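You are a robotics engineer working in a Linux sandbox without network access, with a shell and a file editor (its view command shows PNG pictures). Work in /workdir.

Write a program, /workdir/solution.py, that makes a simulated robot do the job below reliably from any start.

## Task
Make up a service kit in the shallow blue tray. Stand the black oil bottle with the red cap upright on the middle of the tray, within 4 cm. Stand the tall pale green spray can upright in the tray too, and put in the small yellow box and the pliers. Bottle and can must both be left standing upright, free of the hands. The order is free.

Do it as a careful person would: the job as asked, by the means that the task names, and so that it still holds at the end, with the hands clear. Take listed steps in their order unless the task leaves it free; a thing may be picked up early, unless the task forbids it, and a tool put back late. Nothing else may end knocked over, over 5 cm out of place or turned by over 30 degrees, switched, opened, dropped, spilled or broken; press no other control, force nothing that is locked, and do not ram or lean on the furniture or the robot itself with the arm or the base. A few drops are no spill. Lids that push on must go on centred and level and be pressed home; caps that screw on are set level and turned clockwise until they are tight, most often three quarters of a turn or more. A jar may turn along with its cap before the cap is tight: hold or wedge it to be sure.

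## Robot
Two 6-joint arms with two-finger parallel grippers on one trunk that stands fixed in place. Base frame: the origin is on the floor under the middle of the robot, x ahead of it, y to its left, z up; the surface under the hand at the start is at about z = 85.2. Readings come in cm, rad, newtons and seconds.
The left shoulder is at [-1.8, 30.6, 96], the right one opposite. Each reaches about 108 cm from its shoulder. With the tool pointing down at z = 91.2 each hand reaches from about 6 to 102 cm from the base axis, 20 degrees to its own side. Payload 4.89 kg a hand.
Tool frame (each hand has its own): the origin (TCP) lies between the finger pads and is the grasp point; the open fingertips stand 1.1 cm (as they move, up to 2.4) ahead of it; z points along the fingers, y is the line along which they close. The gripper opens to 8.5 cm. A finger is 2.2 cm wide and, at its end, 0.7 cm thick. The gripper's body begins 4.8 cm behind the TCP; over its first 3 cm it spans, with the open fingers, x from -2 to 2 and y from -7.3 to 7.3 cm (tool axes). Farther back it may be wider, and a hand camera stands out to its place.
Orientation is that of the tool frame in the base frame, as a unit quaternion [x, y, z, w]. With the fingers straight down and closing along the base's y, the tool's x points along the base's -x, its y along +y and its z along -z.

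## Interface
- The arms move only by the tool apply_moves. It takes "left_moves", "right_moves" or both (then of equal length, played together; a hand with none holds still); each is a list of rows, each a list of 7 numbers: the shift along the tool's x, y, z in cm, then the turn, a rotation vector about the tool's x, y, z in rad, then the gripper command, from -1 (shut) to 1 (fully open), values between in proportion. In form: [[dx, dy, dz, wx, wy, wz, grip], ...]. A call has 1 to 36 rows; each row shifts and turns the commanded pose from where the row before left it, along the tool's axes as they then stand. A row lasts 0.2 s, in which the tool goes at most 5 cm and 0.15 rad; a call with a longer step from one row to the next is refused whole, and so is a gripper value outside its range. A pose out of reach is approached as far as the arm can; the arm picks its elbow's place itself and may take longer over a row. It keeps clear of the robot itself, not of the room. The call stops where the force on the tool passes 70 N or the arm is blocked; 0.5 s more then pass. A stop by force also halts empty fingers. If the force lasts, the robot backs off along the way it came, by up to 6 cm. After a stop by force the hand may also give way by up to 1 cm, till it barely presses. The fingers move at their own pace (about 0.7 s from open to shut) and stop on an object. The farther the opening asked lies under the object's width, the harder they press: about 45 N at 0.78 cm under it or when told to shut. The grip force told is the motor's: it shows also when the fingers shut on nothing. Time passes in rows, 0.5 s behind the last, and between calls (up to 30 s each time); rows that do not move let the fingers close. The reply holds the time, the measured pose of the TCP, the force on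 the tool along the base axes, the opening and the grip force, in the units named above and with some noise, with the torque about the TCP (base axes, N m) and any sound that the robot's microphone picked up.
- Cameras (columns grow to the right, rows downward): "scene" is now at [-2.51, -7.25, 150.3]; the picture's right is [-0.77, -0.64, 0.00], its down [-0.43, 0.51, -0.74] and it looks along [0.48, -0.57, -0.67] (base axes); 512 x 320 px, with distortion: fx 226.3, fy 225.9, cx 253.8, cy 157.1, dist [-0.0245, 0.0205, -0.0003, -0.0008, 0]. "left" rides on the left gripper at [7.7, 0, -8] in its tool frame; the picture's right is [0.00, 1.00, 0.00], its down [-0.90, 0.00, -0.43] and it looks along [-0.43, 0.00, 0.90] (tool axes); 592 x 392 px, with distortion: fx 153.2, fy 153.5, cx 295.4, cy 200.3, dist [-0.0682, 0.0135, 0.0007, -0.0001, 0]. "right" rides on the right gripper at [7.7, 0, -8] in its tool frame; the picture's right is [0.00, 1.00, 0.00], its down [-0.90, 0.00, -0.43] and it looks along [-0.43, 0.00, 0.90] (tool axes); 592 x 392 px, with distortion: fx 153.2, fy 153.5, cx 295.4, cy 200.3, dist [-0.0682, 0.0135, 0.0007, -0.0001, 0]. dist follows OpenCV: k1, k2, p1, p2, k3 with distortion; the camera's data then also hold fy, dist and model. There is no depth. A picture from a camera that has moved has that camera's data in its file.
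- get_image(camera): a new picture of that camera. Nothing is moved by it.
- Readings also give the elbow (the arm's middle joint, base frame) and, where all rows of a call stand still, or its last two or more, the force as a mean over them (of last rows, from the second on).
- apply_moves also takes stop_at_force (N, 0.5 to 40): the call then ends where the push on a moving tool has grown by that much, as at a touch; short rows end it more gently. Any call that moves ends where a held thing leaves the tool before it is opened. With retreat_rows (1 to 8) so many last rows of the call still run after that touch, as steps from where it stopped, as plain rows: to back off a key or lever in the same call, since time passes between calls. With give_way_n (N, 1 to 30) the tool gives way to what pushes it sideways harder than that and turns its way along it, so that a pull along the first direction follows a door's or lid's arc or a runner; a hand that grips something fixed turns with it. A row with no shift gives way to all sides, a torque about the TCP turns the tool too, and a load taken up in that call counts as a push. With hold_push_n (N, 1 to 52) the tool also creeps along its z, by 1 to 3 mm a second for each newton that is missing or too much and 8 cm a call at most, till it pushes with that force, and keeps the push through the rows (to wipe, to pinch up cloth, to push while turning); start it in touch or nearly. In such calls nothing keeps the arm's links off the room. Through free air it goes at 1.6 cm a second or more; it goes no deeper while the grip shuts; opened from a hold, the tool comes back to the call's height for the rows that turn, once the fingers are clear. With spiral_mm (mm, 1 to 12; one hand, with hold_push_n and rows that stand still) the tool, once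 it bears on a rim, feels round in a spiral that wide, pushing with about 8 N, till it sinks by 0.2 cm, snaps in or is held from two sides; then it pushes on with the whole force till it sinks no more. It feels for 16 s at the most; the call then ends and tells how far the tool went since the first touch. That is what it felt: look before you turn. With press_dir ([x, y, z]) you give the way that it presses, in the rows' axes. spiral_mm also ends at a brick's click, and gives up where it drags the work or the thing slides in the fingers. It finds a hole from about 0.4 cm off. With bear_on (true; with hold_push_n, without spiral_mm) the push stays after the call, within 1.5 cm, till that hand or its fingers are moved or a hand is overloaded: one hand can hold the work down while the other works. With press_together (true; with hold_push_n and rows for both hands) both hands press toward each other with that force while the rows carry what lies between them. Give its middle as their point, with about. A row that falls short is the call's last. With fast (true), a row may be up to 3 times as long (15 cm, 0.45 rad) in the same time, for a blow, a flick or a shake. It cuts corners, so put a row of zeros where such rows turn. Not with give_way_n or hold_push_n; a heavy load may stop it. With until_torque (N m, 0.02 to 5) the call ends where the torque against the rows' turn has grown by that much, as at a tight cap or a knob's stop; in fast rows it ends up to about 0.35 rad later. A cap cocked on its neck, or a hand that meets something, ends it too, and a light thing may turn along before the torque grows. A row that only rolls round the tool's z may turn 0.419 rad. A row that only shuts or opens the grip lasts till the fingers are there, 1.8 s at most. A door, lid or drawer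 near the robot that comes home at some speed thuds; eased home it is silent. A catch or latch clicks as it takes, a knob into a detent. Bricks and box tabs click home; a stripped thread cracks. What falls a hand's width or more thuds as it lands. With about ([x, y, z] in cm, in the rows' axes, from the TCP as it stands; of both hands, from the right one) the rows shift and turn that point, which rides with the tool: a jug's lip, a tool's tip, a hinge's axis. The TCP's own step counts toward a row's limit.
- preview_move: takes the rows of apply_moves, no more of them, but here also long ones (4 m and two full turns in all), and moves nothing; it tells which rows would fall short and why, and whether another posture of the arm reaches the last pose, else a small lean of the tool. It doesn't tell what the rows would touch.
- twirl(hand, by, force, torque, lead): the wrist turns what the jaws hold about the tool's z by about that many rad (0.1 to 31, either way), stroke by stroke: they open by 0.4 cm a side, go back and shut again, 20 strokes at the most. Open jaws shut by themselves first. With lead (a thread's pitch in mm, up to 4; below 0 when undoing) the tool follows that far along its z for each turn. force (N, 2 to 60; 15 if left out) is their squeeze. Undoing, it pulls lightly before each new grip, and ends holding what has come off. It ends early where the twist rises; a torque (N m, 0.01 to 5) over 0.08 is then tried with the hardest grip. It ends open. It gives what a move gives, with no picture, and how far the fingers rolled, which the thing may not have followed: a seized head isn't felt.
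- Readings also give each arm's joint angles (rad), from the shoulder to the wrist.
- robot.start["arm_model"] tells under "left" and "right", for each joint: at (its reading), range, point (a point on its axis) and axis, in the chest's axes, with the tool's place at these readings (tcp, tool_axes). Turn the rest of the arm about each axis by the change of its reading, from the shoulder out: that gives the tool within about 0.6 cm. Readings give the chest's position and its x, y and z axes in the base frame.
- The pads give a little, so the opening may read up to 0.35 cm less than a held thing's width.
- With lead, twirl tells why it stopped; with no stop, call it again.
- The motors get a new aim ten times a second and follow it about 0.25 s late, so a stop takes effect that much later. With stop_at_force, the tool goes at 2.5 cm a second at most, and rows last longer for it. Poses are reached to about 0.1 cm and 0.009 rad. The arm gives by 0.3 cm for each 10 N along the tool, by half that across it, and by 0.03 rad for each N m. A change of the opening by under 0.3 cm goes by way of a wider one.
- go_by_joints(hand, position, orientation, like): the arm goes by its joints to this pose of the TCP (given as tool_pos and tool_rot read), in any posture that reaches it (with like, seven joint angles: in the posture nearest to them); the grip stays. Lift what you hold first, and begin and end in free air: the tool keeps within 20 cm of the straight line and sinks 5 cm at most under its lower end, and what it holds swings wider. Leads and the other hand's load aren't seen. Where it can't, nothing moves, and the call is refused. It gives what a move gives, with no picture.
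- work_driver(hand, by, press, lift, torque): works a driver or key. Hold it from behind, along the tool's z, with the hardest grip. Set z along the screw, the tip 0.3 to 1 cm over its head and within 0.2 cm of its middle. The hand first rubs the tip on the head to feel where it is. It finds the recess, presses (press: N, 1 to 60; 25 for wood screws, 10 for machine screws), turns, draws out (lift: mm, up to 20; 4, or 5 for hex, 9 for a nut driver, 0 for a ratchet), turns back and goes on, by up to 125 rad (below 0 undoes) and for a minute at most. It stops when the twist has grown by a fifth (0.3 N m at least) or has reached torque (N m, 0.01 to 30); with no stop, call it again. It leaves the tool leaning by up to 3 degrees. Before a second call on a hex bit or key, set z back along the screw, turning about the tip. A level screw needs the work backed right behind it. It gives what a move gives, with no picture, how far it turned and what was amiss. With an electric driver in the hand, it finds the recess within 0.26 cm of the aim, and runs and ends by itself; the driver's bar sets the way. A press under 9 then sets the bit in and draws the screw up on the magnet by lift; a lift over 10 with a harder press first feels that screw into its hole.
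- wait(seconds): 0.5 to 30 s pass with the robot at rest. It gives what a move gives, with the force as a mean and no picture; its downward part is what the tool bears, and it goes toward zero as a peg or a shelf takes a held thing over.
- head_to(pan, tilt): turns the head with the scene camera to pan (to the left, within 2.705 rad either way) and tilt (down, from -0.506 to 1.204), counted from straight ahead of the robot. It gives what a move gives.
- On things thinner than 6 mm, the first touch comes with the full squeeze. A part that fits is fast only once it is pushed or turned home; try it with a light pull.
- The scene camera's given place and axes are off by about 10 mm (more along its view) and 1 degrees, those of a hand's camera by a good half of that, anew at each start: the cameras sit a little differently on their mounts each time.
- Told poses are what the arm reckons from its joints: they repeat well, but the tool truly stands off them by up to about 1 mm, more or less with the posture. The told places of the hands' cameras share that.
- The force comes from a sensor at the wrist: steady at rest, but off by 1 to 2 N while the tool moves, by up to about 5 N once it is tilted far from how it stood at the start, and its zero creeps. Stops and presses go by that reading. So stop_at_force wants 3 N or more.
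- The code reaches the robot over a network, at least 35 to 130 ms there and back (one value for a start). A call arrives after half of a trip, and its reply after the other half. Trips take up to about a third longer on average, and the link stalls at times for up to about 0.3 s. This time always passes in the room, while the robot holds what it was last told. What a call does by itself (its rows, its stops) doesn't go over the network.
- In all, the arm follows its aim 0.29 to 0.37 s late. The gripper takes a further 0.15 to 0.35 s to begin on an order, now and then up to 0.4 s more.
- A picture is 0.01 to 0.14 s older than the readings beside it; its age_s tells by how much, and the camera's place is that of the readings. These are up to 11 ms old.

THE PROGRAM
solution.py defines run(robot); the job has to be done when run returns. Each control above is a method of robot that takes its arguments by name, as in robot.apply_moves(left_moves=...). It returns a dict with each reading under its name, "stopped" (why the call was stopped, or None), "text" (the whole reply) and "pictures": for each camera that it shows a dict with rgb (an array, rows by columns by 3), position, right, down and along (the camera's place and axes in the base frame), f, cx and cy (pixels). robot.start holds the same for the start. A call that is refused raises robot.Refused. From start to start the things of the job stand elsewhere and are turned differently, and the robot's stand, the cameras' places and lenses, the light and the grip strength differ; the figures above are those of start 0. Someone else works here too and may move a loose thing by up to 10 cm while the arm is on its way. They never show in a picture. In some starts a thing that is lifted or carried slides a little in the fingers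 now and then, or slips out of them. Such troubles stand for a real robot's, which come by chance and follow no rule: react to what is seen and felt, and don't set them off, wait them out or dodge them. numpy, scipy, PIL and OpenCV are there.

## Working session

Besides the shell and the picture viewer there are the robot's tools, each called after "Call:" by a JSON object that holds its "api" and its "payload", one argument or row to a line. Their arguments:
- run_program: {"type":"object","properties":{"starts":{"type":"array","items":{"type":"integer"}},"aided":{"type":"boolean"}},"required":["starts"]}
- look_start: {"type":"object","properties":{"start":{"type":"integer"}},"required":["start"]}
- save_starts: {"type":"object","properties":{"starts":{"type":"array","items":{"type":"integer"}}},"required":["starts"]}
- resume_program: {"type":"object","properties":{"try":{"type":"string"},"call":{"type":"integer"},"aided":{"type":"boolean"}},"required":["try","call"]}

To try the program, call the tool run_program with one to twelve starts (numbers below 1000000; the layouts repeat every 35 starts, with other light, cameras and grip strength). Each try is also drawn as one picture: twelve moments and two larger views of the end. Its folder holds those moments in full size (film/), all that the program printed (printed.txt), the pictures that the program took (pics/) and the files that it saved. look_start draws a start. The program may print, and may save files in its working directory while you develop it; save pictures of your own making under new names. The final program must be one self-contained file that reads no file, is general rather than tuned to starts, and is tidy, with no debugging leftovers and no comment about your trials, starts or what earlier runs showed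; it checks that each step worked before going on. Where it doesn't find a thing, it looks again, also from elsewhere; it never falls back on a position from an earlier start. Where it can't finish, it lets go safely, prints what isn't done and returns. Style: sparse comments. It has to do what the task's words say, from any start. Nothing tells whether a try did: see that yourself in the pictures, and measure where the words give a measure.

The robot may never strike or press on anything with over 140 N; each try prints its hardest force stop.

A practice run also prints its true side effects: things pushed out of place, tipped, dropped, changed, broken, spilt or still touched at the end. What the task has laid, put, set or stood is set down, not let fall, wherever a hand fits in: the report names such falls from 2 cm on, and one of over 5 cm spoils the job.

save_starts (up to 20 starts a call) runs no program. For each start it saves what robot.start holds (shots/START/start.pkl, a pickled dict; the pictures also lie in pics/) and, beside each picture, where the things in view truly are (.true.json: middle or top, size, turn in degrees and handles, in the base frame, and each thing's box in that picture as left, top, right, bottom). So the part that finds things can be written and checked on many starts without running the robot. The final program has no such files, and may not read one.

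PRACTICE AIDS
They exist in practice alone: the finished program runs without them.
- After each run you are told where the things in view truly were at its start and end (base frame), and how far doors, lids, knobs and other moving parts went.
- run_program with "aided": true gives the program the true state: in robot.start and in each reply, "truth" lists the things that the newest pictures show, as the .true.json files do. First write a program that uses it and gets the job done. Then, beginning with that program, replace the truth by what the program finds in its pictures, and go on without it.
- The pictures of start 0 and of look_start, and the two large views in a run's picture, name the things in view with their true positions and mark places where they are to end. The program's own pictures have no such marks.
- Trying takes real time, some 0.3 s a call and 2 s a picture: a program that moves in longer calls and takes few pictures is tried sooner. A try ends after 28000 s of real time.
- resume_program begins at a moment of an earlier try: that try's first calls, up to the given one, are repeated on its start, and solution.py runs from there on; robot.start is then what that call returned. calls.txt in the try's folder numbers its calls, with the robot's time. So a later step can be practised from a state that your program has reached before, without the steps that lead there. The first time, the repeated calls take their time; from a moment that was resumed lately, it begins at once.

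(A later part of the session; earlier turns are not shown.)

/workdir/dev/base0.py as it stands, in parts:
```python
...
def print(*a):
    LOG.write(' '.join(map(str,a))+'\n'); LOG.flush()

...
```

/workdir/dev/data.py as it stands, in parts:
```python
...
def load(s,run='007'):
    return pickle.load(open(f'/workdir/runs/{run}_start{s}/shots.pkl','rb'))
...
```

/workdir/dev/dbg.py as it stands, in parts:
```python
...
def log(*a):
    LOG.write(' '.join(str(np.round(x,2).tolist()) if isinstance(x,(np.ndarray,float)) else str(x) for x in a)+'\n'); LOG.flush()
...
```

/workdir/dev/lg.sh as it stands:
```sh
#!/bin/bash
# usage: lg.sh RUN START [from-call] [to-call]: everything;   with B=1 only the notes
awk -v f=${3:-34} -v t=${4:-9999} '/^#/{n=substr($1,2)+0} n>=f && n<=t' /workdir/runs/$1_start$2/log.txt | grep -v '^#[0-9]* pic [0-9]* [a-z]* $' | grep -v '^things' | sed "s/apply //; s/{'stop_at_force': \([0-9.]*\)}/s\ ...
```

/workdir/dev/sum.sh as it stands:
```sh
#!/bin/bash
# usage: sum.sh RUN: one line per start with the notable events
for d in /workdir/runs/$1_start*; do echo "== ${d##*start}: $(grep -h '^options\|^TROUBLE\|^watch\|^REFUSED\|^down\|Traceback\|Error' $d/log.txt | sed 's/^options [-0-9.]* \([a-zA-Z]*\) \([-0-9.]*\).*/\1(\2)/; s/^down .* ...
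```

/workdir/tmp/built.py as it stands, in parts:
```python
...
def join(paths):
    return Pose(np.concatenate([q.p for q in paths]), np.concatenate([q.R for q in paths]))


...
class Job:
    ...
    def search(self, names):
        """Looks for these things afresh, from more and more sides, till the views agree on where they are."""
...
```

```bash
cd /workdir && for r in 020 021; do dev/sum.sh $r; done; cat runs/021_*2/printed.txt | tail -20; ls runs/021_*
```

```text
== 15: pliers(1.14) d0.03 box(0.95) d-0.02 can(0.1) [the can slipped out] can(0.1) [the can slipped out] can(0.1) [the can slipped out] bottle(1.25) d0.3 can(0.1) d-0.02 
== 18: REFUSED row 36 (row 36: the arm would meet the robot's body; short by 2.9 cm and 0.0 rad;  box(1.03) w:tray:0.49>0.78 d0.02 box(0.94) w:tray:0.22>0.79 [something has moved] box(0.65) d0.01 can(1.8) d0.01 pliers(0.32) d0.02 bottle(1.48) d0.11 
== 5: pliers(0.98) d9.43 d0.26 box(1.29) d0.53 can(0.52) d0.04 bottle(1.8) d0.17 
== 7: box(1.8) d-0.02 can(1.8) d-0.06 pliers(0.49) d10.15 d-0.07 bottle(1.25) d0.08 
== 13: pliers(0.98) d-0.01 box(0.56) d0.71 can(1.8) d0.13 bottle(1.8) [the bottle isn't where it was] bottle(0.91) [the bottle slipped out] bottle(1.25) d1.03 d1.04 d1.05 w:bottle:0.0>0.91 bottle(1.25) d0.28 None() 
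== 2: pliers(1.19) d0.03 box(1.05) d0.25 can(0.97) [the can has moved] can(0.97) REFUSED row 35, 36 (row 35: the arm would meet the robot's body; short by 1.4 cm and 0.0 r REFUSED row 34, 35, 36 (row 34: the arm would meet the robot's body; short by 1.1 cm and 0 REFUSED row 34, 35, 36 (row 34: the arm would meet the robot's body; short by 1.0 cm and 0 REFUSED row 34, 35, 36 (row 34: the arm would meet the robot's body; short by 1.0 cm and 0 REFUSED row 34, 35, 36 (row 34: the arm would meet the robot's body; short by 1.0 cm and 0 REFUSED row 34, 35, 36 (row 34: the arm would meet the robot's body; short by 1.0 cm and 0 REFUSED row 34, 35, 36 (row 34: the arm would meet the robot's body; short by 1.0 cm and 0 REFUSED row 34, 35, 36 (row 34: the arm would meet the robot's body; short by 1.0 cm and 0 REFUSED row 34, 35, 36 (row 34: the arm would meet the robot's body; short by 1.0 cm and 0 d0.06 can(0.97) w:can:0.35>0.84 [something has moved] bottle(1.02) d-0.01 can(0.12) [the can slipped out] None() None() None() None() 
== 21: box(1.75) d-0.17 pliers(1.32) [the pliers slipped out] pliers(1.45) [the pliers has moved] pliers(0.63) d0.08 can(0.88) d-0.31 bottle(1.25) d0.3 
== 24: pliers(0.91) d11.05 d10.41 
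== 30: pliers(0.4) [the pliers slipped out] pliers(0.4) d-0.0 box(1.18) [the box slipped out] None() box(1.0) w:box:0.21>0.82 [something has moved] box(-1.2) w:box:0.31>0.77 [something has moved] None() None() None() 
== 33: box(1.8) d-0.0 pliers(0.95) d0.02 can(1.8) d-0.02 bottle(1.25) d0.18 
== 34: can(1.02) d-0.0 pliers(1.37) d0.02 bottle(0.91) d-0.0 box(0.41) d-0.0 
== 6: bottle(1.07) d0.05 pliers(0.76) d0.06 box(0.56) d0.43 can(0.98) d0.05 
Stopped: no way to go on.
Not set down in the tray as asked: can.
runs/021_start13:
calls.txt
film
film.png
log.txt
pics
printed.txt
shots.pkl
solution.py

runs/021_start2:
calls.txt
film
film.png
log.txt
pics
printed.txt
shots.pkl
solution.py

runs/021_start21:
calls.txt
film
film.png
log.txt
pics
printed.txt
shots.pkl
solution.py

runs/021_start24:
calls.txt
film
film.png
log.txt
pics
printed.txt
shots.pkl
solution.py

runs/021_start30:
calls.txt
film
film.png
log.txt
pics
printed.txt
shots.pkl
solution.py

runs/021_start33:
calls.txt
film
film.png
log.txt
pics
printed.txt
shots.pkl
solution.py

runs/021_start34:
calls.txt
film
film.png
log.txt
pics
printed.txt
shots.pkl
solution.py

runs/021_start6:
calls.txt
film
film.png
log.txt
pics
printed.txt
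shots.pkl
solution.py
```

```bash
cd /workdir && dev/lg.sh 021 30 34 140 | cut -c1-210 | head -120
```

```text
#35 t=62.4 r 5  p [28.84,-72.76,126.9] o 8.53 F [-0.4,0.1,-0.3] q1 -1.35  
#37 t=64.0 r 4  p [33.31,-70.19,130.01] o 8.53 F [-0.5,-0.3,-0.1] q1 -1.22  
options 0.0 pliers 0.4 [-0.16,0.22,-0.96]
#40 t=97.6 r 14  p [71.86,-74.39,113.31] o 4.84 F [-1.2,-0.1,0.6] q1 -0.67  
#42 t=99.6 r 6  p [72.6,-74.79,103.98] o 4.84 F [-0.3,-0.7,0.2] q1 -0.66  
#44 t=101.6 r 6  p [73.42,-75.27,94.58] o 4.81 F [-0.5,-0.6,0.9] q1 -0.66  
refit pliers 1.51 [-0.1,0.11,0.0] 0.02
#46 t=102.9 r 1  p [73.46,-75.1,94.67] o 4.84 F [-0.8,-0.8,0.6] q1 -0.66  
#47 t=105.2 r 6 s6 p [72.82,-74.29,91.23] o 4.84 F [-0.4,-0.7,0.9] q1 -0.66  
#48 pic 18 right sheet [115.3,-63.6,85.4] 90.0
refit pliers 1.6 [-0.04,0.44,0.0] -0.01
#49 t=107.8 r 6 s6 p [72.29,-73.5,87.88] o 4.84 F [-0.7,-0.8,0.8] q1 -0.65  
refit pliers 1.73 [0.21,-0.04,0.0] -0.06
#51 t=110.1 r 3  p [72.27,-73.51,87.89] o 1.88 F [-1.22,-1.11,0.98] q1 -0.65  
grip pliers 1.88 38.5
#52 t=111.8 r 5  p [72.29,-73.56,88.83] o 0.0 F [-0.4,-0.8,0.6] q1 -0.65  
#53 t=113.9 r 3  p [72.29,-73.56,88.82] o 3.8 F [-0.62,-0.74,0.59] q1 -0.65  
#54 t=116.0 r 7  p [73.43,-75.13,95.58] o 3.8 F [-0.6,-0.7,0.2] q1 -0.66  
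TROUBLE the pliers slipped out
#56 t=120.0 r 15  p [67.97,-70.75,124.35] o 8.47 F [-0.5,0.6,0.2] q1 -0.62  
#59 t=123.9 r 15  p [70.56,-40.14,129.97] o 8.47 F [-0.4,-0.1,0.9] q1 -0.13  
#62 t=147.6 r 16  p [71.8,-74.08,113.18] o 4.81 F [-1.1,-0.2,0.4] q1 -0.66  
#64 t=149.6 r 6  p [72.52,-74.55,103.96] o 4.81 F [-0.9,-0.8,1.0] q1 -0.66  
#66 t=151.7 r 6  p [73.5,-74.96,94.58] o 4.81 F [-1.2,-0.6,0.6] q1 -0.66  
refit pliers 1.51 [-0.05,0.33,0.0] -0.02
#68 t=152.8 r 1  p [73.32,-74.71,94.59] o 4.81 F [-1.1,-0.4,0.3] q1 -0.66  
#69 t=155.1 r 6 s6 p [72.76,-73.86,91.28] o 4.81 F [-1.1,-1.5,0.9] q1 -0.66  
refit pliers 1.7 [0.02,-0.44,0.0] 0.04
#71 t=157.6 r 6 s6 p [72.24,-73.15,87.89] o 4.81 F [-0.2,-1.1,0.4] q1 -0.65  
refit pliers 1.77 [0.4,-0.33,0.0] 0.0
#73 t=160.0 r 3  p [72.24,-73.15,87.93] o 1.88 F [-0.65,-1.31,1.22] q1 -0.65  
grip pliers 1.88 39.0
#74 t=161.7 r 5  p [72.26,-73.15,88.9] o 1.88 F [-0.5,-1.0,-2.1] q1 -0.65  
carry 0.4 [36.21,-54.51,88.33] 19.5
#77 t=166.3 r 6  p [72.27,-73.17,98.37] o 1.88 F [-0.9,-0.2,-2.2] q1 -0.65  
#79 t=168.3 r 6  p [72.24,-73.1,107.83] o 1.88 F [-0.9,-0.6,-1.3] q1 -0.65  
#81 t=170.7 r 8  p [60.24,-66.94,107.87] o 1.88 F [-0.7,-1.0,-2.3] q1 -0.65  
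#83 t=173.1 r 8  p [48.28,-60.82,107.9] o 1.88 F [-0.6,-0.6,-1.2] q1 -0.65  
#85 t=175.5 r 8  p [36.09,-54.55,107.84] o 1.88 F [-0.3,0.3,-0.9] q1 -0.66  
#86 pic 32 right SLID pliers [-0.0,0.0,-0.4]
#87 t=177.3 r 5  p [36.28,-54.47,101.32] o 1.88 F [-0.3,0.1,-0.9] q1 -0.66  
#88 pic 33 right SLID pliers [-0.0,-0.0,-0.4]
#89 t=185.3 r 35 s4 p [36.24,-54.53,88.33] o 1.88 F [-0.2,0.0,1.5] q1 -0.66 TOUCH35 
down [0.03,-0.02,-0.0]
#90 t=187.0 r 3  p [36.24,-54.53,88.33] o 3.83 F [-0.33,-0.28,1.49] q1 -0.66  
#91 t=189.1 r 7  p [38.13,-54.27,95.1] o 3.83 F [-0.6,-0.5,0.8] q1 -0.62  
#92 pic 34 right pliers [32.5,-53.6,86.1] -120.0; handle [33.2,-55.9,86.1] 
options 0.0 box 1.18 [-0.26,-0.03,-0.97]
#94 t=208.7 r 18  p [25.65,-23.37,113.16] o 6.44 F [-0.3,-0.5,1.1] q1 0.21  
#96 t=210.7 r 6  p [25.88,-23.39,105.68] o 6.44 F [-0.8,0.1,1.6] q1 0.21  
#98 t=212.7 r 6  p [25.76,-23.36,98.13] o 6.44 F [-1.0,-0.8,1.4] q1 0.21  
refit box 0.9 [-0.12,-0.09,0.0] -0.1
#100 t=213.8 r 1  p [25.63,-23.6,98.15] o 6.44 F [-0.6,-0.1,1.3] q1 0.18  
#101 t=216.0 r 6 s6 p [24.67,-23.7,94.81] o 6.44 F [-0.5,-0.3,1.7] q1 0.18  
refit box 0.92 [0.07,-0.03,0.0] -0.05
#103 t=218.5 r 6 s6 p [23.86,-23.67,91.41] o 6.44 F [0.1,-0.6,1.0] q1 0.19  
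refit box 0.95 [0.07,-0.01,0.0] -0.03
#105 t=220.8 r 3  p [23.84,-23.68,91.43] o 2.99 F [-0.11,-0.29,1.6] q1 0.19  
grip box 2.99 38.7
#107 t=222.6 r 5  p [23.87,-23.67,92.35] o 2.99 F [-0.2,-0.2,-0.1] q1 0.2  
#108 pic 41 right SLID box [-0.0,-0.0,-0.7]
slide box 0.5 0.97 0.93
carry 1.8 [28.0,-80.71,91.83] 5.5
#110 t=225.0 r 4  p [23.8,-23.64,97.35] o 2.99 F [-0.6,-0.7,0.4] q1 0.19  
#111 pic 42 right SLID box [0.0,-0.0,-0.7]
slide box 0.75 0.96 0.93
#112 t=227.4 r 8  p [28.65,-36.34,97.4] o 0.0 F [-1.0,0.1,1.3] q1 -0.29 stopped in row 8 (right hand): the held thing left the tool; the commanded pose is now the measured one 
#113 t=229.3 r 3  p [28.66,-36.32,97.38] o 5.28 F [-0.22,-0.37,1.11] q1 -0.29  
#114 t=231.4 r 7  p [30.51,-36.4,104.11] o 5.28 F [-0.6,-0.3,1.0] q1 -0.27  
TROUBLE the box slipped out
#116 t=234.7 r 11  p [36.31,-36.35,123.18] o 8.53 F [-0.5,0.0,0.2] q1 -0.26  
#117 pic 43 right box [11.1,-26.7,81.0] -13.0
#119 t=239.0 r 15  p [62.56,-35.36,129.48] o 8.53 F [-0.4,-0.5,0.7] q1 -0.13  
options 15.0 None None None
#122 t=243.0 r 11  p [36.53,-27.62,129.92] o 8.53 F [-0.1,0.3,-0.3] q1 0.2  
#125 t=247.8 r 19  p [62.92,-19.68,129.49] o 8.53 F [-0.5,-0.5,0.7] q1 0.18  
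options 0.0 box 1.0 [0.02,-0.71,-0.71]
#128 t=260.6 r 16  p [12.78,-22.25,113.14] o 6.44 F [1.0,0.5,1.2] q1 1.04  
watch box 0.21 0.82 [14.73,-26.08,86.65]
TROUBLE something has moved
#131 t=264.7 r 12  p [8.55,-12.22,128.52] o 8.53 F [0.2,0.2,0.1] q1 1.13  
#134 t=268.2 r 12  p [44.86,-5.88,129.43] o 8.53 F [-1.0,-0.5,0.5] q1 0.49  
options 1.4 box -1.2 [-0.69,-0.0,-0.72]
#137 t=283.7 r 19  p [20.7,-25.32,113.1] o 6.44 F [0.5,-0.9,2.6] q1 0.1  
watch box 0.31 0.77 [15.75,-26.54,86.65]
#140 t=288.1 r 14  p [22.48,-16.56,128.82] o 8.53 F [-0.9,-0.7,0.3] q1 0.61  
```

```bash
cd /workdir && grep -n -B12 -A3 "slipped out" runs/021_start2/log.txt | cut -c1-230; grep -n -B12 -A3 "slipped out" runs/021_start13/log.txt | cut -c1-230
```

```text
268-grip can 6.45 44.9
269-#209 pic 82 right 
270-#210 t=336.6 apply r 5  p [69.89, -71.08, 102.92] o 6.45 F [-1.1, 0.8, -3.3] q1 -0.35  
271-#211 pic 83 right 
272-slide can 0.0 0.94 0.94
273-carry 0.14 [31.14, -70.01, 102.34] 10.5
274-#213 t=339.1 apply r 6  p [69.95, -71.02, 112.88] o 6.4 F [-1.0, 0.7, -3.5] q1 -0.35  
275-#214 pic 84 right 
276-slide can 0.25 0.9 0.9
277-#215 t=341.5 apply r 8  p [57.58, -70.77, 112.88] o 1.32 F [-1.3, 0.7, 1.8] q1 -0.42 stopped in row 8 (right hand): the held thing left the tool; the commanded pose is now the measured one ['heard: thud']
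278-#216 t=344.1 apply r 3  p [57.63, -70.74, 112.88] o 8.53 F [-1.49, 0.89, 1.54] q1 -0.42  
279-#217 t=346.2 apply r 7  p [61.66, -66.59, 116.79] o 8.53 F [-1.2, 0.6, 1.5] q1 -0.34  
280:TROUBLE the can slipped out
281-things {'tray': [30.97, -56.5, 85.2, 1.58, 0.0], 'bottle': [30.97, -56.5, 85.6, 1.58, 0.0], 'box': [38.04, -68.46, 85.6, -0.52, 0.0], 'can': [57.48, -70.82, 85.2, 0.0, 0.0], 'pliers': [33.9, -44.98, 85.6, 0.01, 0.0]}
282-#219 t=349.1 apply r 10  p [70.31, -54.61, 128.07] o 8.53 F [-0.2, -0.3, -0.3] q1 -0.32  
283-#220 pic 85 right can [69.6, -83.4, 88.4] -163.0
184-#153 pic 60 right 
185-slide bottle 0.0 0.95 0.95
186-carry 1.12 [34.02, -53.26, 107.2] 5.5
187-#155 t=250.3 apply r 5  p [41.94, -26.66, 112.79] o 3.87 F [-1.6, 0.6, -6.8] q1 -0.21  
188-#156 pic 61 right 
189-slide bottle 0.0 0.94 0.94
190-#157 t=253.7 apply r 12  p [49.07, -36.43, 112.69] o 3.87 F [-2.3, 0.2, -6.2] q1 -0.5  
191-#158 pic 62 right 
192-slide bottle 0.0 0.74 0.74
193-#159 t=256.7 apply r 11  p [50.53, -42.73, 112.74] o 0.0 F [-2.2, -0.4, 0.0] q1 -0.56 stopped in row 11 (right hand): the held thing left the tool; the commanded pose is now the measured one 
194-#160 t=258.8 apply r 3  p [50.54, -42.69, 112.74] o 6.24 F [-2.41, -0.58, -0.25] q1 -0.56  
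195-#161 t=261.0 apply r 7  p [47.32, -44.01, 118.75] o 6.24 F [-1.8, -1.0, -0.5] q1 -0.66  
196:TROUBLE the bottle slipped out
197-things {'tray': [34.02, -53.29, 85.2, 1.61, 0.0], 'bottle': [50.59, -42.69, 85.2, 0.0, 0.0], 'box': [28.49, -40.0, 85.6, 1.87, 0.0], 'can': [39.49, -65.08, 85.6, -0.48, 0.0], 'pliers': [30.59, -43.21, 85.6, -2.84, 0.0]}
198-#163 t=263.3 apply r 6  p [44.64, -45.0, 125.17] o 8.52 F [-0.6, -0.2, -0.3] q1 -0.56  
199-#164 pic 63 right bottle [54.6, -39.1, 96.4] 101.0; lid [58.2, -38.4, 106.1] 101.0
```

```bash
cd /workdir && grep -n -B11 -A4 "slipped out" runs/020_start15/log.txt | grep -v "^[0-9]*.things" | cut -c1-230; grep -l "slipped out" runs/*/log.txt
```

```text
121-refit can 0.69 [-1.12, -0.32, 0.0] 0.0
122-#107 t=200.8 apply l 3  p [107.51, 38.22, 102.07] o 6.43 F [-2.77, -0.64, -1.31] q1 -0.08  
123-grip can 6.43 34.1
124-#108 pic 42 left 
125-#109 t=202.7 apply l 5  p [107.53, 38.23, 102.98] o 6.43 F [-2.8, -0.1, -7.5] q1 -0.08  
126-#110 pic 43 left 
127-slide can 0.5 0.44 0.44
128-carry 0.1 [80.29, -9.29, 102.47] 6.5
129-#112 t=205.9 apply l 5  p [107.53, 38.27, 109.05] o 2.93 F [-3.4, -0.8, -3.1] q1 -0.08 stopped in row 5 (left hand): the held thing left the tool; the commanded pose is now the measured one 
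130-#113 t=208.1 apply l 3  p [107.53, 38.29, 109.05] o 8.47 F [-3.17, -0.14, -3.09] q1 -0.08  
131-#114 t=210.2 apply l 7  p [101.83, 37.3, 113.03] o 8.47 F [-2.8, 0.0, -3.1] q1 -0.07  
132:TROUBLE the can slipped out
134-#116 t=214.8 apply l 18  p [82.37, 39.55, 130.47] o 8.47 F [-0.9, -0.2, -1.6] q1 -0.13  
135-#117 pic 44 left can [107.9, 38.3, 95.7] 113.0; button [107.9, 38.3, 107.6] 
136-#119 t=222.0 apply l 29  p [82.18, 49.93, 132.11] o 8.47 F [-1.8, -0.6, -0.9] q1 -0.4  
--
150-refit can 0.79 [-0.04, -0.08, 0.0] 0.0
151-#131 t=242.0 apply l 3  p [107.57, 38.24, 101.96] o 6.36 F [-3.26, -0.63, -2.7] q1 -0.07  
152-grip can 6.36 33.6
153-#132 pic 50 left 
154-#133 t=243.9 apply l 5  p [107.55, 38.26, 102.93] o 6.36 F [-2.8, 0.2, -7.3] q1 -0.07  
155-#134 pic 51 left 
156-slide can 0.0 0.43 0.43
157-carry 0.1 [80.34, -9.26, 102.36] 5.5
158-#136 t=247.4 apply l 4  p [107.56, 38.26, 108.03] o 2.88 F [-3.0, -0.4, -0.4] q1 -0.07  
159-#137 t=249.6 apply l 3  p [107.53, 38.26, 107.89] o 8.52 F [-2.86, 0.0, -2.25] q1 -0.07  
160-#138 t=251.7 apply l 7  p [101.94, 37.13, 111.89] o 8.52 F [-3.2, -0.2, -3.1] q1 -0.06  
161:TROUBLE the can slipped out
163-#140 t=256.2 apply l 18  p [82.33, 39.42, 130.57] o 8.52 F [-0.8, -0.3, -1.8] q1 -0.13  
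164-#141 pic 52 left can [107.7, 38.4, 95.7] 112.0; button [107.7, 38.4, 107.6] 
165-#143 t=262.9 apply l 28  p [82.19, 49.94, 132.04] o 8.52 F [-1.6, -0.9, -0.6] q1 -0.4  
--
179-refit can 0.85 [-0.07, -0.02, 0.0] 0.0
180-#155 t=281.6 apply l 3  p [107.36, 38.4, 101.98] o 6.48 F [-3.58, -0.6, -2.07] q1 -0.2  
181-grip can 6.48 33.4
182-#156 pic 58 left 
183-#157 t=283.5 apply l 5  p [107.4, 38.4, 103.0] o 6.48 F [-3.1, -0.1, -7.0] q1 -0.2  
184-#158 pic 59 left 
185-slide can 0.25 0.43 0.43
186-carry 0.1 [80.28, -9.35, 102.38] 6.5
187-#160 t=286.7 apply l 5  p [107.38, 38.43, 108.86] o 2.93 F [-4.0, -0.7, -2.2] q1 -0.2  
188-#161 t=288.9 apply l 3  p [107.38, 38.44, 108.87] o 8.52 F [-3.35, -0.54, -2.19] q1 -0.2  
189-#162 t=291.0 apply l 7  p [101.95, 40.34, 112.9] o 8.52 F [-3.1, -0.5, -2.0] q1 -0.24  
190:TROUBLE the can slipped out
192-#164 t=295.5 apply l 17  p [82.28, 37.24, 130.48] o 8.52 F [-0.8, -0.8, -0.8] q1 -0.16  
193-#165 pic 60 left can [107.8, 38.4, 95.7] 107.0; button [107.8, 38.4, 107.6] 
194-#167 t=303.3 apply l 33  p [78.43, 19.57, 131.17] o 8.52 F [-1.2, 0.4, -1.7] q1 0.25  
runs/014_start3/log.txt
runs/016_start5/log.txt
runs/016_start7/log.txt
runs/020_start15/log.txt
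runs/021_start13/log.txt
runs/021_start2/log.txt
runs/021_start21/log.txt
runs/021_start30/log.txt
```

```bash
cd /workdir && dev/lg.sh 021 13 150 260 | cut -c1-200 | head -90
```

```text
#150 t=246.1 r 3  p [41.98,-26.62,106.8] o 3.93 F [-0.5,2.1,5.49] q1 -0.21  
grip bottle 3.93 37.2
#152 t=248.0 r 5  p [41.9,-26.6,107.45] o 3.87 F [-1.2,1.4,-6.5] q1 -0.21  
slide bottle 0.0 0.95 0.95
carry 1.12 [34.02,-53.26,107.2] 5.5
#155 t=250.3 r 5  p [41.94,-26.66,112.79] o 3.87 F [-1.6,0.6,-6.8] q1 -0.21  
slide bottle 0.0 0.94 0.94
#157 t=253.7 r 12  p [49.07,-36.43,112.69] o 3.87 F [-2.3,0.2,-6.2] q1 -0.5  
slide bottle 0.0 0.74 0.74
#159 t=256.7 r 11  p [50.53,-42.73,112.74] o 0.0 F [-2.2,-0.4,0.0] q1 -0.56 stopped in row 11 (right hand): the held thing left the tool; the commanded pose is now the measured one 
#160 t=258.8 r 3  p [50.54,-42.69,112.74] o 6.24 F [-2.41,-0.58,-0.25] q1 -0.56  
#161 t=261.0 r 7  p [47.32,-44.01,118.75] o 6.24 F [-1.8,-1.0,-0.5] q1 -0.66  
TROUBLE the bottle slipped out
#163 t=263.3 r 6  p [44.64,-45.0,125.17] o 8.52 F [-0.6,-0.2,-0.3] q1 -0.56  
#164 pic 63 right bottle [54.6,-39.1,96.4] 101.0; lid [58.2,-38.4,106.1] 101.0
#166 t=267.6 r 15  p [73.65,-36.11,123.55] o 8.52 F [-0.4,0.7,0.5] q1 -0.11  
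options 0.0 bottle 1.25 [-0.01,-0.5,-0.87]
#169 t=271.4 r 9  p [57.7,-35.13,113.29] o 7.24 F [1.3,0.4,-0.4] q1 0.11  
#170 t=272.3 r 1  p [57.79,-35.06,112.54] o 7.24 F [1.0,-0.1,-0.8] q1 0.11  
refit bottle 0.91 [0.41,0.19,0.0] 0.0
#172 t=273.6 r 1  p [58.1,-34.83,112.54] o 7.24 F [0.0,0.6,-1.5] q1 0.11  
#173 t=275.9 r 6 s6 p [58.11,-36.63,109.59] o 7.24 F [0.7,1.3,-1.0] q1 0.08  
refit bottle 0.89 [0.06,-0.1,0.0] 0.0
#175 t=278.5 r 6 s6 p [58.1,-38.37,106.52] o 7.24 F [1.3,0.6,-0.3] q1 0.05  
refit bottle 0.81 [0.07,-0.33,0.0] 0.0
#177 t=284.8 r 3  p [57.95,-38.36,106.7] o 4.76 F [-1.27,0.77,5.43] q1 0.04  
grip bottle 4.76 38.5
#179 t=286.8 r 5  p [57.76,-38.41,107.36] o 4.36 F [-6.7,1.2,-0.1] q1 0.04  
#180 pic 69 right SLID bottle [0.6,-0.0,-0.5]; SLID lid [-0.2,-0.1,-0.3]
slide bottle 0.0 0.91 0.91
carry 0.95 [33.95,-53.17,107.1] 5.5
#182 t=289.0 r 5  p [57.87,-38.36,112.74] o 4.28 F [0.9,0.4,-7.6] q1 0.05  
#183 pic 70 right SLID bottle [1.0,-0.1,-0.6]; SLID lid [-0.2,0.0,-0.3]
slide bottle 0.25 0.92 0.92
#184 t=291.6 r 8  p [45.07,-46.27,112.64] o 4.28 F [1.6,0.7,-7.6] q1 -0.17  
#185 pic 71 right SLID bottle [1.0,-0.5,-0.8]; SLID lid [-0.2,0.1,-0.3]
slide bottle 0.25 0.91 0.91
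#186 t=294.1 r 8  p [33.95,-53.13,112.59] o 4.28 F [1.3,1.4,-6.0] q1 -0.48  
#187 pic 72 right SLID bottle [0.7,-1.0,-0.7]; SLID lid [-0.2,0.2,-0.3]
slide bottle 0.0 0.93 0.93
#188 t=296.1 r 4  p [33.97,-53.17,109.6] o 4.28 F [1.1,1.6,-6.4] q1 -0.49  
#189 pic 73 right SLID bottle [0.7,-1.0,-0.8]; SLID lid [-0.2,0.3,-0.3]
slide bottle 0.0 0.92 0.92
#190 t=299.0 r 27 s4 p [33.93,-53.21,108.13] o 4.28 F [0.9,1.7,-6.6] q1 -0.49 TOUCH10 
down [-0.02,-0.04,1.03]
#191 t=300.6 r 4  p [33.88,-53.16,109.61] o 4.28 F [0.6,1.3,-7.1] q1 -0.49  
#192 pic 74 right SLID bottle [0.8,-1.0,-0.8]; SLID lid [-0.2,0.2,-0.3]
carry 2.42 [33.95,-53.17,107.1] 2.51
#194 pic 75 right SLID bottle [0.8,-1.0,-0.8]; SLID lid [-0.2,0.2,-0.3]
#195 t=302.3 r 1  p [34.0,-53.2,109.66] o 4.28 F [0.3,1.0,-7.0] q1 -0.49  
#196 pic 76 right SLID bottle [0.7,-0.9,-0.8]; SLID lid [-0.1,0.2,-0.4]
#197 pic 77 right SLID bottle [0.7,-0.9,-0.8]; SLID lid [-0.1,0.2,-0.4]
#198 t=305.5 r 27 s4 p [33.96,-53.23,108.14] o 4.28 F [1.1,1.4,-6.2] q1 -0.49 TOUCH9 
down [0.01,-0.06,1.04]
#199 t=307.1 r 4  p [33.92,-53.19,109.63] o 4.28 F [0.2,1.2,-6.8] q1 -0.49  
#200 pic 78 right SLID bottle [0.8,-0.9,-0.7]; SLID lid [-0.1,0.3,-0.3]
carry 2.42 [33.95,-53.17,107.1] 2.53
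#202 pic 79 right SLID bottle [0.8,-0.9,-0.7]; SLID lid [-0.1,0.3,-0.3]
#203 t=308.9 r 1  p [33.95,-53.15,109.63] o 4.28 F [0.7,1.8,-7.0] q1 -0.48  
#204 pic 80 right SLID bottle [0.8,-0.9,-0.8]; SLID lid [-0.2,0.2,-0.3]
#205 pic 81 right SLID bottle [0.8,-0.9,-0.7]; SLID lid [-0.2,0.2,-0.3]
#206 t=312.1 r 27 s4 p [33.94,-53.26,108.15] o 4.24 F [0.7,0.8,-6.6] q1 -0.49 TOUCH9 
down [-0.01,-0.09,1.05]
#207 t=313.9 r 3  p [33.99,-53.13,108.13] o 6.2 F [0.34,1.32,-1.09] q1 -0.49  
#208 t=316.1 r 7  p [37.02,-51.53,114.19] o 6.2 F [0.5,1.1,-0.6] q1 -0.42  
#209 pic 82 right bottle [30.2,-49.4,96.7] 43.0; lid [30.2,-49.4,107.1] 43.0
watch bottle 0.0 0.91 [30.13,-49.43,85.6]
#211 t=319.7 r 11  p [30.54,-39.38,123.53] o 8.52 F [0.4,0.6,-0.2] q1 -0.4  
#214 t=323.1 r 11  p [64.0,-48.58,129.48] o 8.52 F [-0.5,1.2,-0.5] q1 -0.34  
options 0.0 bottle 1.25 [-0.15,-0.48,-0.87]
#217 t=331.1 r 32  p [31.08,-45.99,113.26] o 7.2 F [1.4,0.9,-0.4] q1 -0.21  
#218 t=332.1 r 1  p [31.09,-45.96,112.99] o 7.2 F [0.9,0.8,-0.8] q1 -0.21  
refit bottle 0.93 [0.23,-0.27,0.0] 0.0
#220 t=333.3 r 1  p [31.31,-46.26,113.0] o 7.2 F [0.5,1.2,-0.9] q1 -0.22  
#221 t=335.7 r 6 s6 p [30.77,-47.82,109.89] o 7.2 F [1.2,1.3,-0.7] q1 -0.28  
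refit bottle 0.92 [0.01,-0.02,0.0] 0.0
#223 t=338.3 r 6 s6 p [30.3,-49.66,106.88] o 7.2 F [0.8,1.0,-0.5] q1 -0.36  
refit bottle 0.89 [0.01,-0.1,0.0] 0.0
#225 t=340.8 r 3  p [30.25,-49.63,106.98] o 4.12 F [0.53,1.34,1.43] q1 -0.36  
grip bottle 4.12 37.3
#227 t=343.4 r 5  p [30.31,-49.64,107.89] o 3.87 F [1.0,1.0,-7.5] q1 -0.36  
#228 pic 89 right SLID bottle [0.1,-0.0,-0.3]; SLID lid [0.0,0.0,-0.3]
slide bottle 0.25 0.89 0.89
carry 1.25 [34.0,-53.34,106.98] 2.5
#230 t=344.8 r 1  p [30.27,-49.67,109.46] o 3.87 F [0.9,0.8,-7.5] q1 -0.36  
#231 pic 90 right SLID bottle [0.0,0.0,-0.3]; SLID lid [-0.0,0.0,-0.3]
slide bottle 0.25 0.88 0.88
#232 t=346.8 r 5  p [34.02,-53.27,109.58] o 3.87 F [0.9,1.1,-7.5] q1 -0.42  
#233 pic 91 right SLID bottle [0.1,-0.0,-0.3]; SLID lid [0.0,0.0,-0.3]
slide bottle 0.5 0.84 0.83
```

```bash
cd /workdir && grep -n "^options\|^grip\|^carry\|^down\|TROUBLE" runs/020_start15/log.txt | cut -c1-150; awk '/^options/{n++} n==7' runs/020_start15/log.txt | grep -v "^things\|pic [0-9]* left $" | cut -c1-160 | head -40; for f in runs/014_start3 runs/016_start5 runs/016_start7 runs/021_start21; do echo == $f; grep -B9 "slipped out" $f/log.txt | grep -v "^things\|pic [0-9]* [a-z]* $" | cut -c1-170; done
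```

```text
36:options 0.1 pliers 1.14 [0.11, 0.08, -0.99]
52:grip pliers 1.87 34.2
55:carry 1.08 [77.87, -2.22, 88.19] 19.5
69:down [0.05, 0.12, 0.03]
74:options 0.1 box 0.95 [0.69, 0.13, -0.71]
90:grip box 2.59 33.9
95:carry 0.99 [74.31, -9.05, 91.77] 5.5
106:down [0.05, -0.02, -0.02]
111:options 0.1 can 0.1 [0.81, 0.15, -0.57]
123:grip can 6.43 34.1
128:carry 0.1 [80.29, -9.29, 102.47] 6.5
132:TROUBLE the can slipped out
138:options 0.1 can 0.1 [0.8, 0.16, -0.57]
152:grip can 6.36 33.6
157:carry 0.1 [80.34, -9.26, 102.36] 5.5
161:TROUBLE the can slipped out
167:options 0.1 can 0.1 [0.77, -0.27, -0.57]
181:grip can 6.48 33.4
186:carry 0.1 [80.28, -9.35, 102.38] 6.5
190:TROUBLE the can slipped out
196:options 0.1 bottle 1.25 [0.18, 0.47, -0.87]
209:grip bottle 4.15 32.9
214:carry 1.19 [89.58, -2.64, 106.93] 5.5
228:down [0.03, -0.01, 0.3]
233:options 0.1 can 0.1 [0.79, 0.21, -0.57]
247:grip can 6.48 33.4
252:carry 0.1 [80.29, -9.28, 102.48] 17.5
272:down [0.02, -0.03, -0.02]
options 0.1 can 0.1 [0.79, 0.21, -0.57]
#196 t=352.4 apply l 13  p [102.04, 36.81, 113.3] o 8.52 F [-2.9, -0.1, -2.8] q1 -0.04  
#198 t=354.2 apply l 5  p [102.13, 36.81, 106.0] o 8.52 F [-3.0, 0.4, -2.7] q1 -0.04  
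refit can 0.82 [-0.27, 0.01, 0.0] 0.0
#200 t=355.4 apply l 1  p [101.87, 36.79, 106.06] o 8.52 F [-2.7, 0.2, -2.8] q1 -0.04  
#201 t=357.7 apply l 6 {'stop_at_force': 6} p [104.62, 37.5, 104.01] o 8.52 F [-2.7, -0.1, -3.0] q1 -0.04  
refit can 0.84 [0.22, 0.07, 0.0] 0.0
#203 t=360.3 apply l 6 {'stop_at_force': 6} p [107.44, 38.36, 102.06] o 8.52 F [-3.0, 0.1, -3.2] q1 -0.06  
refit can 0.67 [-1.15, -0.43, 0.0] 0.0
#205 t=362.5 apply l 3  p [107.42, 38.26, 102.08] o 6.48 F [-2.92, -0.48, -1.81] q1 -0.06  
grip can 6.48 33.4
#207 t=364.4 apply l 5  p [107.44, 38.28, 102.96] o 6.48 F [-3.1, 0.1, -7.7] q1 -0.06  
slide can 0.0 0.45 0.45
carry 0.1 [80.29, -9.28, 102.48] 17.5
#210 t=369.7 apply l 9  p [105.74, 38.46, 119.9] o 6.48 F [-2.8, -0.1, -7.8] q1 -0.06  
slide can 0.0 0.44 0.44
#212 t=372.4 apply l 9  p [92.11, 31.6, 120.14] o 6.48 F [-3.1, 0.0, -7.8] q1 -0.01  
slide can 0.0 0.43 0.43
#214 t=375.0 apply l 8  p [81.72, 21.01, 119.88] o 6.48 F [-2.8, -0.2, -7.1] q1 0.12  
slide can 0.0 0.45 0.45
#216 t=377.7 apply l 9  p [78.79, 6.21, 120.01] o 6.48 F [-3.0, -0.2, -6.9] q1 0.33  
slide can 0.0 0.44 0.44
#218 t=380.5 apply l 9  p [80.23, -9.21, 119.97] o 6.48 F [-3.2, -0.2, -6.8] q1 0.5  
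slide can 0.0 0.43 0.43
#220 t=383.2 apply l 9  p [80.31, -9.35, 104.97] o 6.48 F [-3.0, -0.6, -6.0] q1 0.5  
slide can 0.0 0.37 0.37
#222 t=386.9 apply l 27 {'stop_at_force': 4} p [80.31, -9.31, 102.46] o 6.48 F [-3.1, -0.6, -3.9] q1 0.5 stopped in row 15 (left hand): the force on the tool ch
down [0.02, -0.03, -0.02]
#223 t=388.9 apply l 3  p [80.31, -9.31, 102.46] o 8.52 F [-3.32, -0.43, -2.47] q1 0.5  
#224 t=391.0 apply l 7  p [74.81, -7.55, 106.46] o 8.52 F [-3.2, -0.5, -2.4] q1 0.51  
#225 pic 84 left can [80.7, -9.4, 96.1] 75.0; button [80.7, -9.4, 108.0] 
#227 t=394.9 apply l 14  p [70.66, 7.54, 131.61] o 8.52 F [-1.0, -0.2, -0.8] q1 0.27  
#230 t=400.4 apply l 22  p [75.77, 18.1, 123.85] o 8.52 F [-0.1, 0.2, -0.1] q1 0.11  
== runs/014_start3
#74 t=138.6 apply r 3  p [34.12, -23.88, 91.47] o 2.99 F [1.72, -1.32, 0.87] q1 0.44  
grip box 2.99
#76 t=140.6 apply r 5  p [34.14, -23.87, 92.4] o 2.99 F [1.5, -1.8, -0.6] q1 0.44  
hold box 2.99 0.97 0.97 [0.05, 0.07, 0.03] [0.01, -0.01, -0.0]
carry 1.53 [39.33, -66.58, 91.87] 5.53
#78 t=143.4 apply r 5  p [34.08, -23.9, 97.38] o 0.0 F [1.4, -1.7, 0.0] q1 0.44 stopped in row 5 (right hand): the held thing left the tool; the commanded pose is now the
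#79 t=145.2 apply r 5  p [35.24, -22.17, 99.49] o 0.0 F [1.1, -1.9, 0.4] q1 0.46  
TROUBLE the box slipped out
--
#93 t=171.8 apply r 3  p [74.18, -75.89, 101.97] o 6.49 F [2.16, 0.58, 1.21] q1 -0.43  
grip can 6.49
#95 t=173.7 apply r 5  p [74.16, -75.91, 102.88] o 6.49 F [1.8, 0.0, -4.1] q1 -0.44  
hold can 6.49 0.95 0.96 [0.01, -0.03, 0.04] [-0.0, -0.0, 0.0]
carry 1.81 [39.29, -65.1, 102.37] 5.51
#97 t=176.6 apply r 5  p [74.14, -75.9, 107.99] o 2.96 F [1.6, 0.0, 0.7] q1 -0.43  
#98 t=178.4 apply r 5  p [73.62, -73.52, 109.66] o 2.96 F [1.7, -0.2, -3.9] q1 -0.4  
TROUBLE the can slipped out
== runs/016_start5
#167 t=237.2 apply r 3  p [71.45, -60.45, 87.89] o 1.87 F [-0.69, 0.57, 0.85] q1 -0.44  
grip pliers 1.87 22.9
#168 t=239.0 apply r 5  p [71.44, -60.46, 88.82] o 1.87 F [-0.9, 0.7, -1.7] q1 -0.44  
droop 0.0 1.29 1.29
carry 1.18 [31.75, -55.81, 88.29] 17.0
#170 t=242.4 apply r 9  p [71.51, -60.4, 102.88] o 0.0 F [-1.1, 0.7, 0.8] q1 -0.44 stopped in row 9 (right hand): the held thing left the tool; the commanded pose is now 
#171 t=244.3 apply r 3  p [71.45, -60.36, 102.96] o 3.78 F [-0.76, 0.25, 0.19] q1 -0.44  
#172 t=246.6 apply r 7  p [70.97, -59.45, 109.87] o 3.78 F [-0.3, 0.1, 0.0] q1 -0.43  
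TROUBLE the pliers slipped out
== runs/016_start7
#45 t=100.7 apply r 3  p [76.21, -57.04, 87.92] o 1.88 F [-0.57, 0.05, 1.35] q1 -0.26  
grip pliers 1.88 19.4
#46 t=102.3 apply r 5  p [76.19, -57.08, 88.84] o 1.88 F [0.1, -1.0, -2.0] q1 -0.26  
droop 0.07 1.3 1.3
carry 0.41 [37.69, -39.31, 88.32] 39.0
#48 t=111.2 apply r 8  p [72.92, -56.83, 99.42] o 0.0 F [-0.5, -1.0, 0.6] q1 -0.26 stopped in row 8 (right hand): the held thing left the tool; the commanded pose is now 
#49 t=113.1 apply r 3  p [72.97, -56.8, 99.41] o 3.8 F [-0.4, -1.18, 0.12] q1 -0.26  
#50 t=115.1 apply r 7  p [75.81, -54.45, 105.31] o 3.8 F [-1.2, -1.2, 0.2] q1 -0.22  
TROUBLE the pliers slipped out
--
slide can 0.0 0.94 0.94
carry 0.85 [34.36, -61.83, 102.4] 5.57
#258 t=436.7 apply r 5  p [68.04, -69.61, 107.89] o 6.4 F [-1.6, -0.4, -5.2] q1 -0.37  ['stops so far: 4, the hardest at 85 N']
slide can 0.0 0.93 0.93
#260 t=440.0 apply r 9  p [51.19, -65.78, 108.0] o 2.97 F [-0.6, -0.4, 0.3] q1 -0.41  ['stops so far: 4, the hardest at 85 N']
#261 t=441.9 apply r 3  p [51.2, -65.79, 108.04] o 8.51 F [-1.31, -0.51, -0.19] q1 -0.41  ['stops so far: 4, the hardest at 85 N']
#262 t=444.0 apply r 7  p [55.83, -62.47, 112.09] o 8.51 F [-2.1, -0.9, -0.2] q1 -0.34  ['stops so far: 4, the hardest at 85 N']
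TROUBLE the can slipped out
--
#290 t=484.2 apply r 1  p [51.23, -41.47, 105.69] o 1.88 F [-0.1, -1.1, -2.7] q1 -0.28  ['stops so far: 4, the hardest at 85 N']
#291 pic 142 right SLID pliers [2.0, -0.3, -3.2]
droop 1.19 1.3 0.11
#292 t=486.7 apply r 9  p [62.83, -52.08, 105.73] o 1.88 F [-0.8, -0.3, -2.3] q1 -0.41  ['stops so far: 4, the hardest at 85 N']
#293 pic 143 right SLID pliers [2.0, -1.0, -3.7]
droop 1.26 1.28 0.13
#294 t=489.5 apply r 10  p [75.77, -64.01, 105.69] o 0.0 F [-1.4, -0.7, -1.0] q1 -0.5  ['stops so far: 4, the hardest at 85 N']
#295 t=491.4 apply r 3  p [75.77, -64.01, 105.68] o 3.8 F [-0.76, -0.63, -1.22] q1 -0.5  ['stops so far: 4, the hardest at 85 N']
#296 t=493.5 apply r 7  p [76.55, -64.74, 112.63] o 3.8 F [-0.2, -0.6, -0.7] q1 -0.51  ['stops so far: 4, the hardest at 85 N']
TROUBLE the pliers slipped out
--
#387 t=624.8 apply r 8  p [44.67, -46.96, 103.92] o 1.82 F [-1.3, -0.4, -2.3] q1 -0.34  ['stops so far: 4, the hardest at 85 N']
#388 pic 186 right SLID pliers [-2.3, -1.6, -5.0]
droop 1.26 1.16 0.25
#389 t=627.0 apply r 7  p [52.91, -55.99, 103.84] o 1.82 F [-0.5, -0.8, -2.6] q1 -0.43  ['stops so far: 4, the hardest at 85 N']
#390 pic 187 right SLID pliers [-1.9, -2.2, -5.0]
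droop 1.26 1.0 0.22
#391 t=629.0 apply r 8  p [58.74, -59.85, 104.32] o 0.0 F [-2.2, 1.1, 1.4] q1 -0.45 stopped in row 6 (right hand): the held thing left the tool; the commanded pose is now
#392 t=630.9 apply r 3  p [58.68, -59.93, 104.06] o 3.8 F [-0.92, -0.7, -0.32] q1 -0.45  ['stops so far: 4, the hardest at 85 N']
#393 t=633.0 apply r 7  p [59.63, -58.23, 110.75] o 3.8 F [-0.9, -1.2, -0.7] q1 -0.41  ['stops so far: 4, the hardest at 85 N']
TROUBLE the pliers slipped out
== runs/021_start21
refit pliers 1.71 [-0.33, -0.01, 0.0] 0.02
#82 t=137.4 apply r 3  p [71.24, -67.65, 87.87] o 1.88 F [0.31, 0.23, 0.8] q1 -0.53  
grip pliers 1.88 32.2
#83 t=139.1 apply r 5  p [71.2, -67.65, 88.82] o 1.88 F [0.5, 0.4, -2.1] q1 -0.53  
carry 1.45 [36.78, -44.09, 88.27] 17.0
#86 t=142.0 apply r 9  p [71.11, -67.6, 103.57] o 0.0 F [-0.4, 0.3, -1.9] q1 -0.53 stopped in row 9 (right hand): the held thing left the tool; the commanded pose is now 
#87 t=143.8 apply r 3  p [71.12, -67.6, 103.54] o 3.8 F [-0.08, -0.08, -0.69] q1 -0.53  
#88 t=145.8 apply r 7  p [70.9, -66.58, 110.43] o 3.8 F [0.4, -0.9, 0.0] q1 -0.52  
TROUBLE the pliers slipped out
```

```bash
cd /workdir && cat > dev/t_holds.py <<'E'
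import glob,re,sys
# every hold so far: thing, grip height, force, outcome
for f in sorted(glob.glob('/workdir/runs/0*_start*/log.txt')):
    if int(f.split('/')[-2][:3])<int(sys.argv[1]): continue
    L=open(f).read().split('\n'); out=[]; z=None
    for i,l in enumerate(L):
        m=re.search(r't=([\d.]+).* p \[[^,]*, [^,]*, ([\d.]+)\]',l)
        if m: t,z=float(m[1]),float(m[2])
        if l.startswith('grip '): name=l.split()[1]; out.append('%s z%.1f %sN'%(name,z-85.2,l.split()[3][:2]))
        if 'slipped out' in l and out: out[-1]+=' OUT'
    print(f.split('/')[-2],'; '.join(out))
E
python dev/t_holds.py 10
```

```text
Traceback (most recent call last):
  File "/workdir/dev/t_holds.py", line 9, in <module>
    if l.startswith('grip '): name=l.split()[1]; out.append('%s z%.1f %sN'%(name,z-85.2,l.split()[3][:2]))
                                                                                        ~~~~~~~~~^^^
IndexError: list index out of range
```

```bash
cd /workdir && ls shots | head -50 | tr '\n' ' '; python - <<'E'
import glob,json,collections,pickle
C=collections.defaultdict(list)
for f in glob.glob('/workdir/runs/02*_start*/shots.pkl'):
    D=pickle.load(open(f,'rb')); T={t['name']:t for t in D['start']['truth']}
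    for s in D['shots'][:15]:
        for t in s['truth'] or []: T[t['name']]=t
    for n,t in T.items(): C[n].append((f.split('/')[-2][9:],t.get('centre') or t.get('top'),t.get('size')))
for n,v in C.items(): print(n,len(v),v[0][2],[ (a,[round(x) for x in b]) for a,b,c in v[:5]])
E
```

```text
0 1 10 11 12 13 14 15 16 17 18 19 2 20 21 22 23 24 25 26 27 28 29 3 30 31 32 33 34 4 5 6 7 8 9 motor oil bottle 12 [11.7, 5.8, 22.3] [('21', [48, -26, 96]), ('15', [61, 14, 96]), ('5', [41, -28, 96]), ('24', [66, 25, 96]), ('33', [50, -31, 96])]
blue tray 12 [38.0, 23.0] [('21', [34, -53, 86]), ('15', [90, -2, 86]), ('5', [35, -66, 86]), ('24', [85, 8, 86]), ('33', [34, -68, 86])]
parts cleaner can 12 [6.5, 6.5, 21.0] [('21', [74, -53, 96]), ('15', [108, 38, 96]), ('5', [62, -73, 96]), ('24', [101, 37, 96]), ('33', [70, -78, 96])]
yellow spark plug box 12 [2.6, 3.0, 8.5] [('21', [22, -28, 89]), ('15', [66, -1, 89]), ('5', [32, -37, 89]), ('24', [59, 4, 89]), ('33', [23, -29, 89])]
blue parts tray 12 [40.0, 25.0, 3.8] [('21', [34, -53, 87]), ('15', [90, -2, 87]), ('5', [35, -66, 87]), ('24', [85, 8, 87]), ('33', [34, -68, 87])]
blue pliers 12 [6.5, 13.9, 1.1] [('21', [71, -71, 86]), ('15', [90, 38, 86]), ('5', [73, -55, 86]), ('24', [90, 48, 86]), ('33', [73, -55, 86])]
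lid 12 [4.0, 4.0, 2.2] [('21', [48, -26, 107]), ('15', [61, 14, 107]), ('5', [41, -28, 107]), ('24', [66, 25, 107]), ('33', [50, -31, 107])]
sliding vice jaw 12 None [('21', [63, -24, 96]), ('15', [59, 28, 96]), ('5', [63, -24, 96]), ('24', [59, 38, 96]), ('33', [63, -24, 96])]
vice handle 12 None [('21', [62, -15, 86]), ('15', [50, 27, 86]), ('5', [62, -15, 86]), ('24', [50, 37, 86]), ('33', [62, -15, 86])]
oily rag 12 [11.3, 10.6, 8.6] [('21', [59, -51, 90]), ('15', [86, 24, 90]), ('5', [59, -51, 90]), ('24', [86, 34, 90]), ('33', [59, -51, 90])]
spray button 12 None [('21', [74, -53, 108]), ('15', [108, 38, 108]), ('5', [62, -73, 108]), ('24', [101, 37, 108]), ('33', [70, -78, 108])]
torn carton flap 3 [30.1, 41.5, 11.5] [('15', [65, 55, 91]), ('24', [65, 65, 91]), ('6', [90, -25, 91])]
pliers handle 8 None [('5', [71, -57, 86]), ('33', [71, -57, 86]), ('7', [74, -60, 86]), ('6', [68, -65, 86]), ('2', [75, -55, 86])]
flywheel cover 2 [19.6, 13.5, 6.6] [('18', [99, -68, 89]), ('30', [99, -73, 89])]
```

```bash
cd /workdir && python - <<'E'
import cv2,pickle,numpy as np
ims=[]
for r,s,i in (('021',30,2),('021',30,8),('021',2,5),('020',15,5),('021',24,8),('020',18,5)):
    D=pickle.load(open(f'/workdir/runs/{r}_start{s}/shots.pkl','rb')); im=D['shots'][i]['rgb'][...,::-1]; im=(255*(im/255.)**.8).astype(np.uint8).copy(); cv2.putText(im,f'{s}/{i}',(5,20),0,.7,(0,255,255),2); ims.append(im)
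cv2.imwrite('/workdir/v/m.png',np.vstack([np.hstack(ims[k:k+2]) for k in range(0,6,2)]))
E
```

```text
(no output)
```

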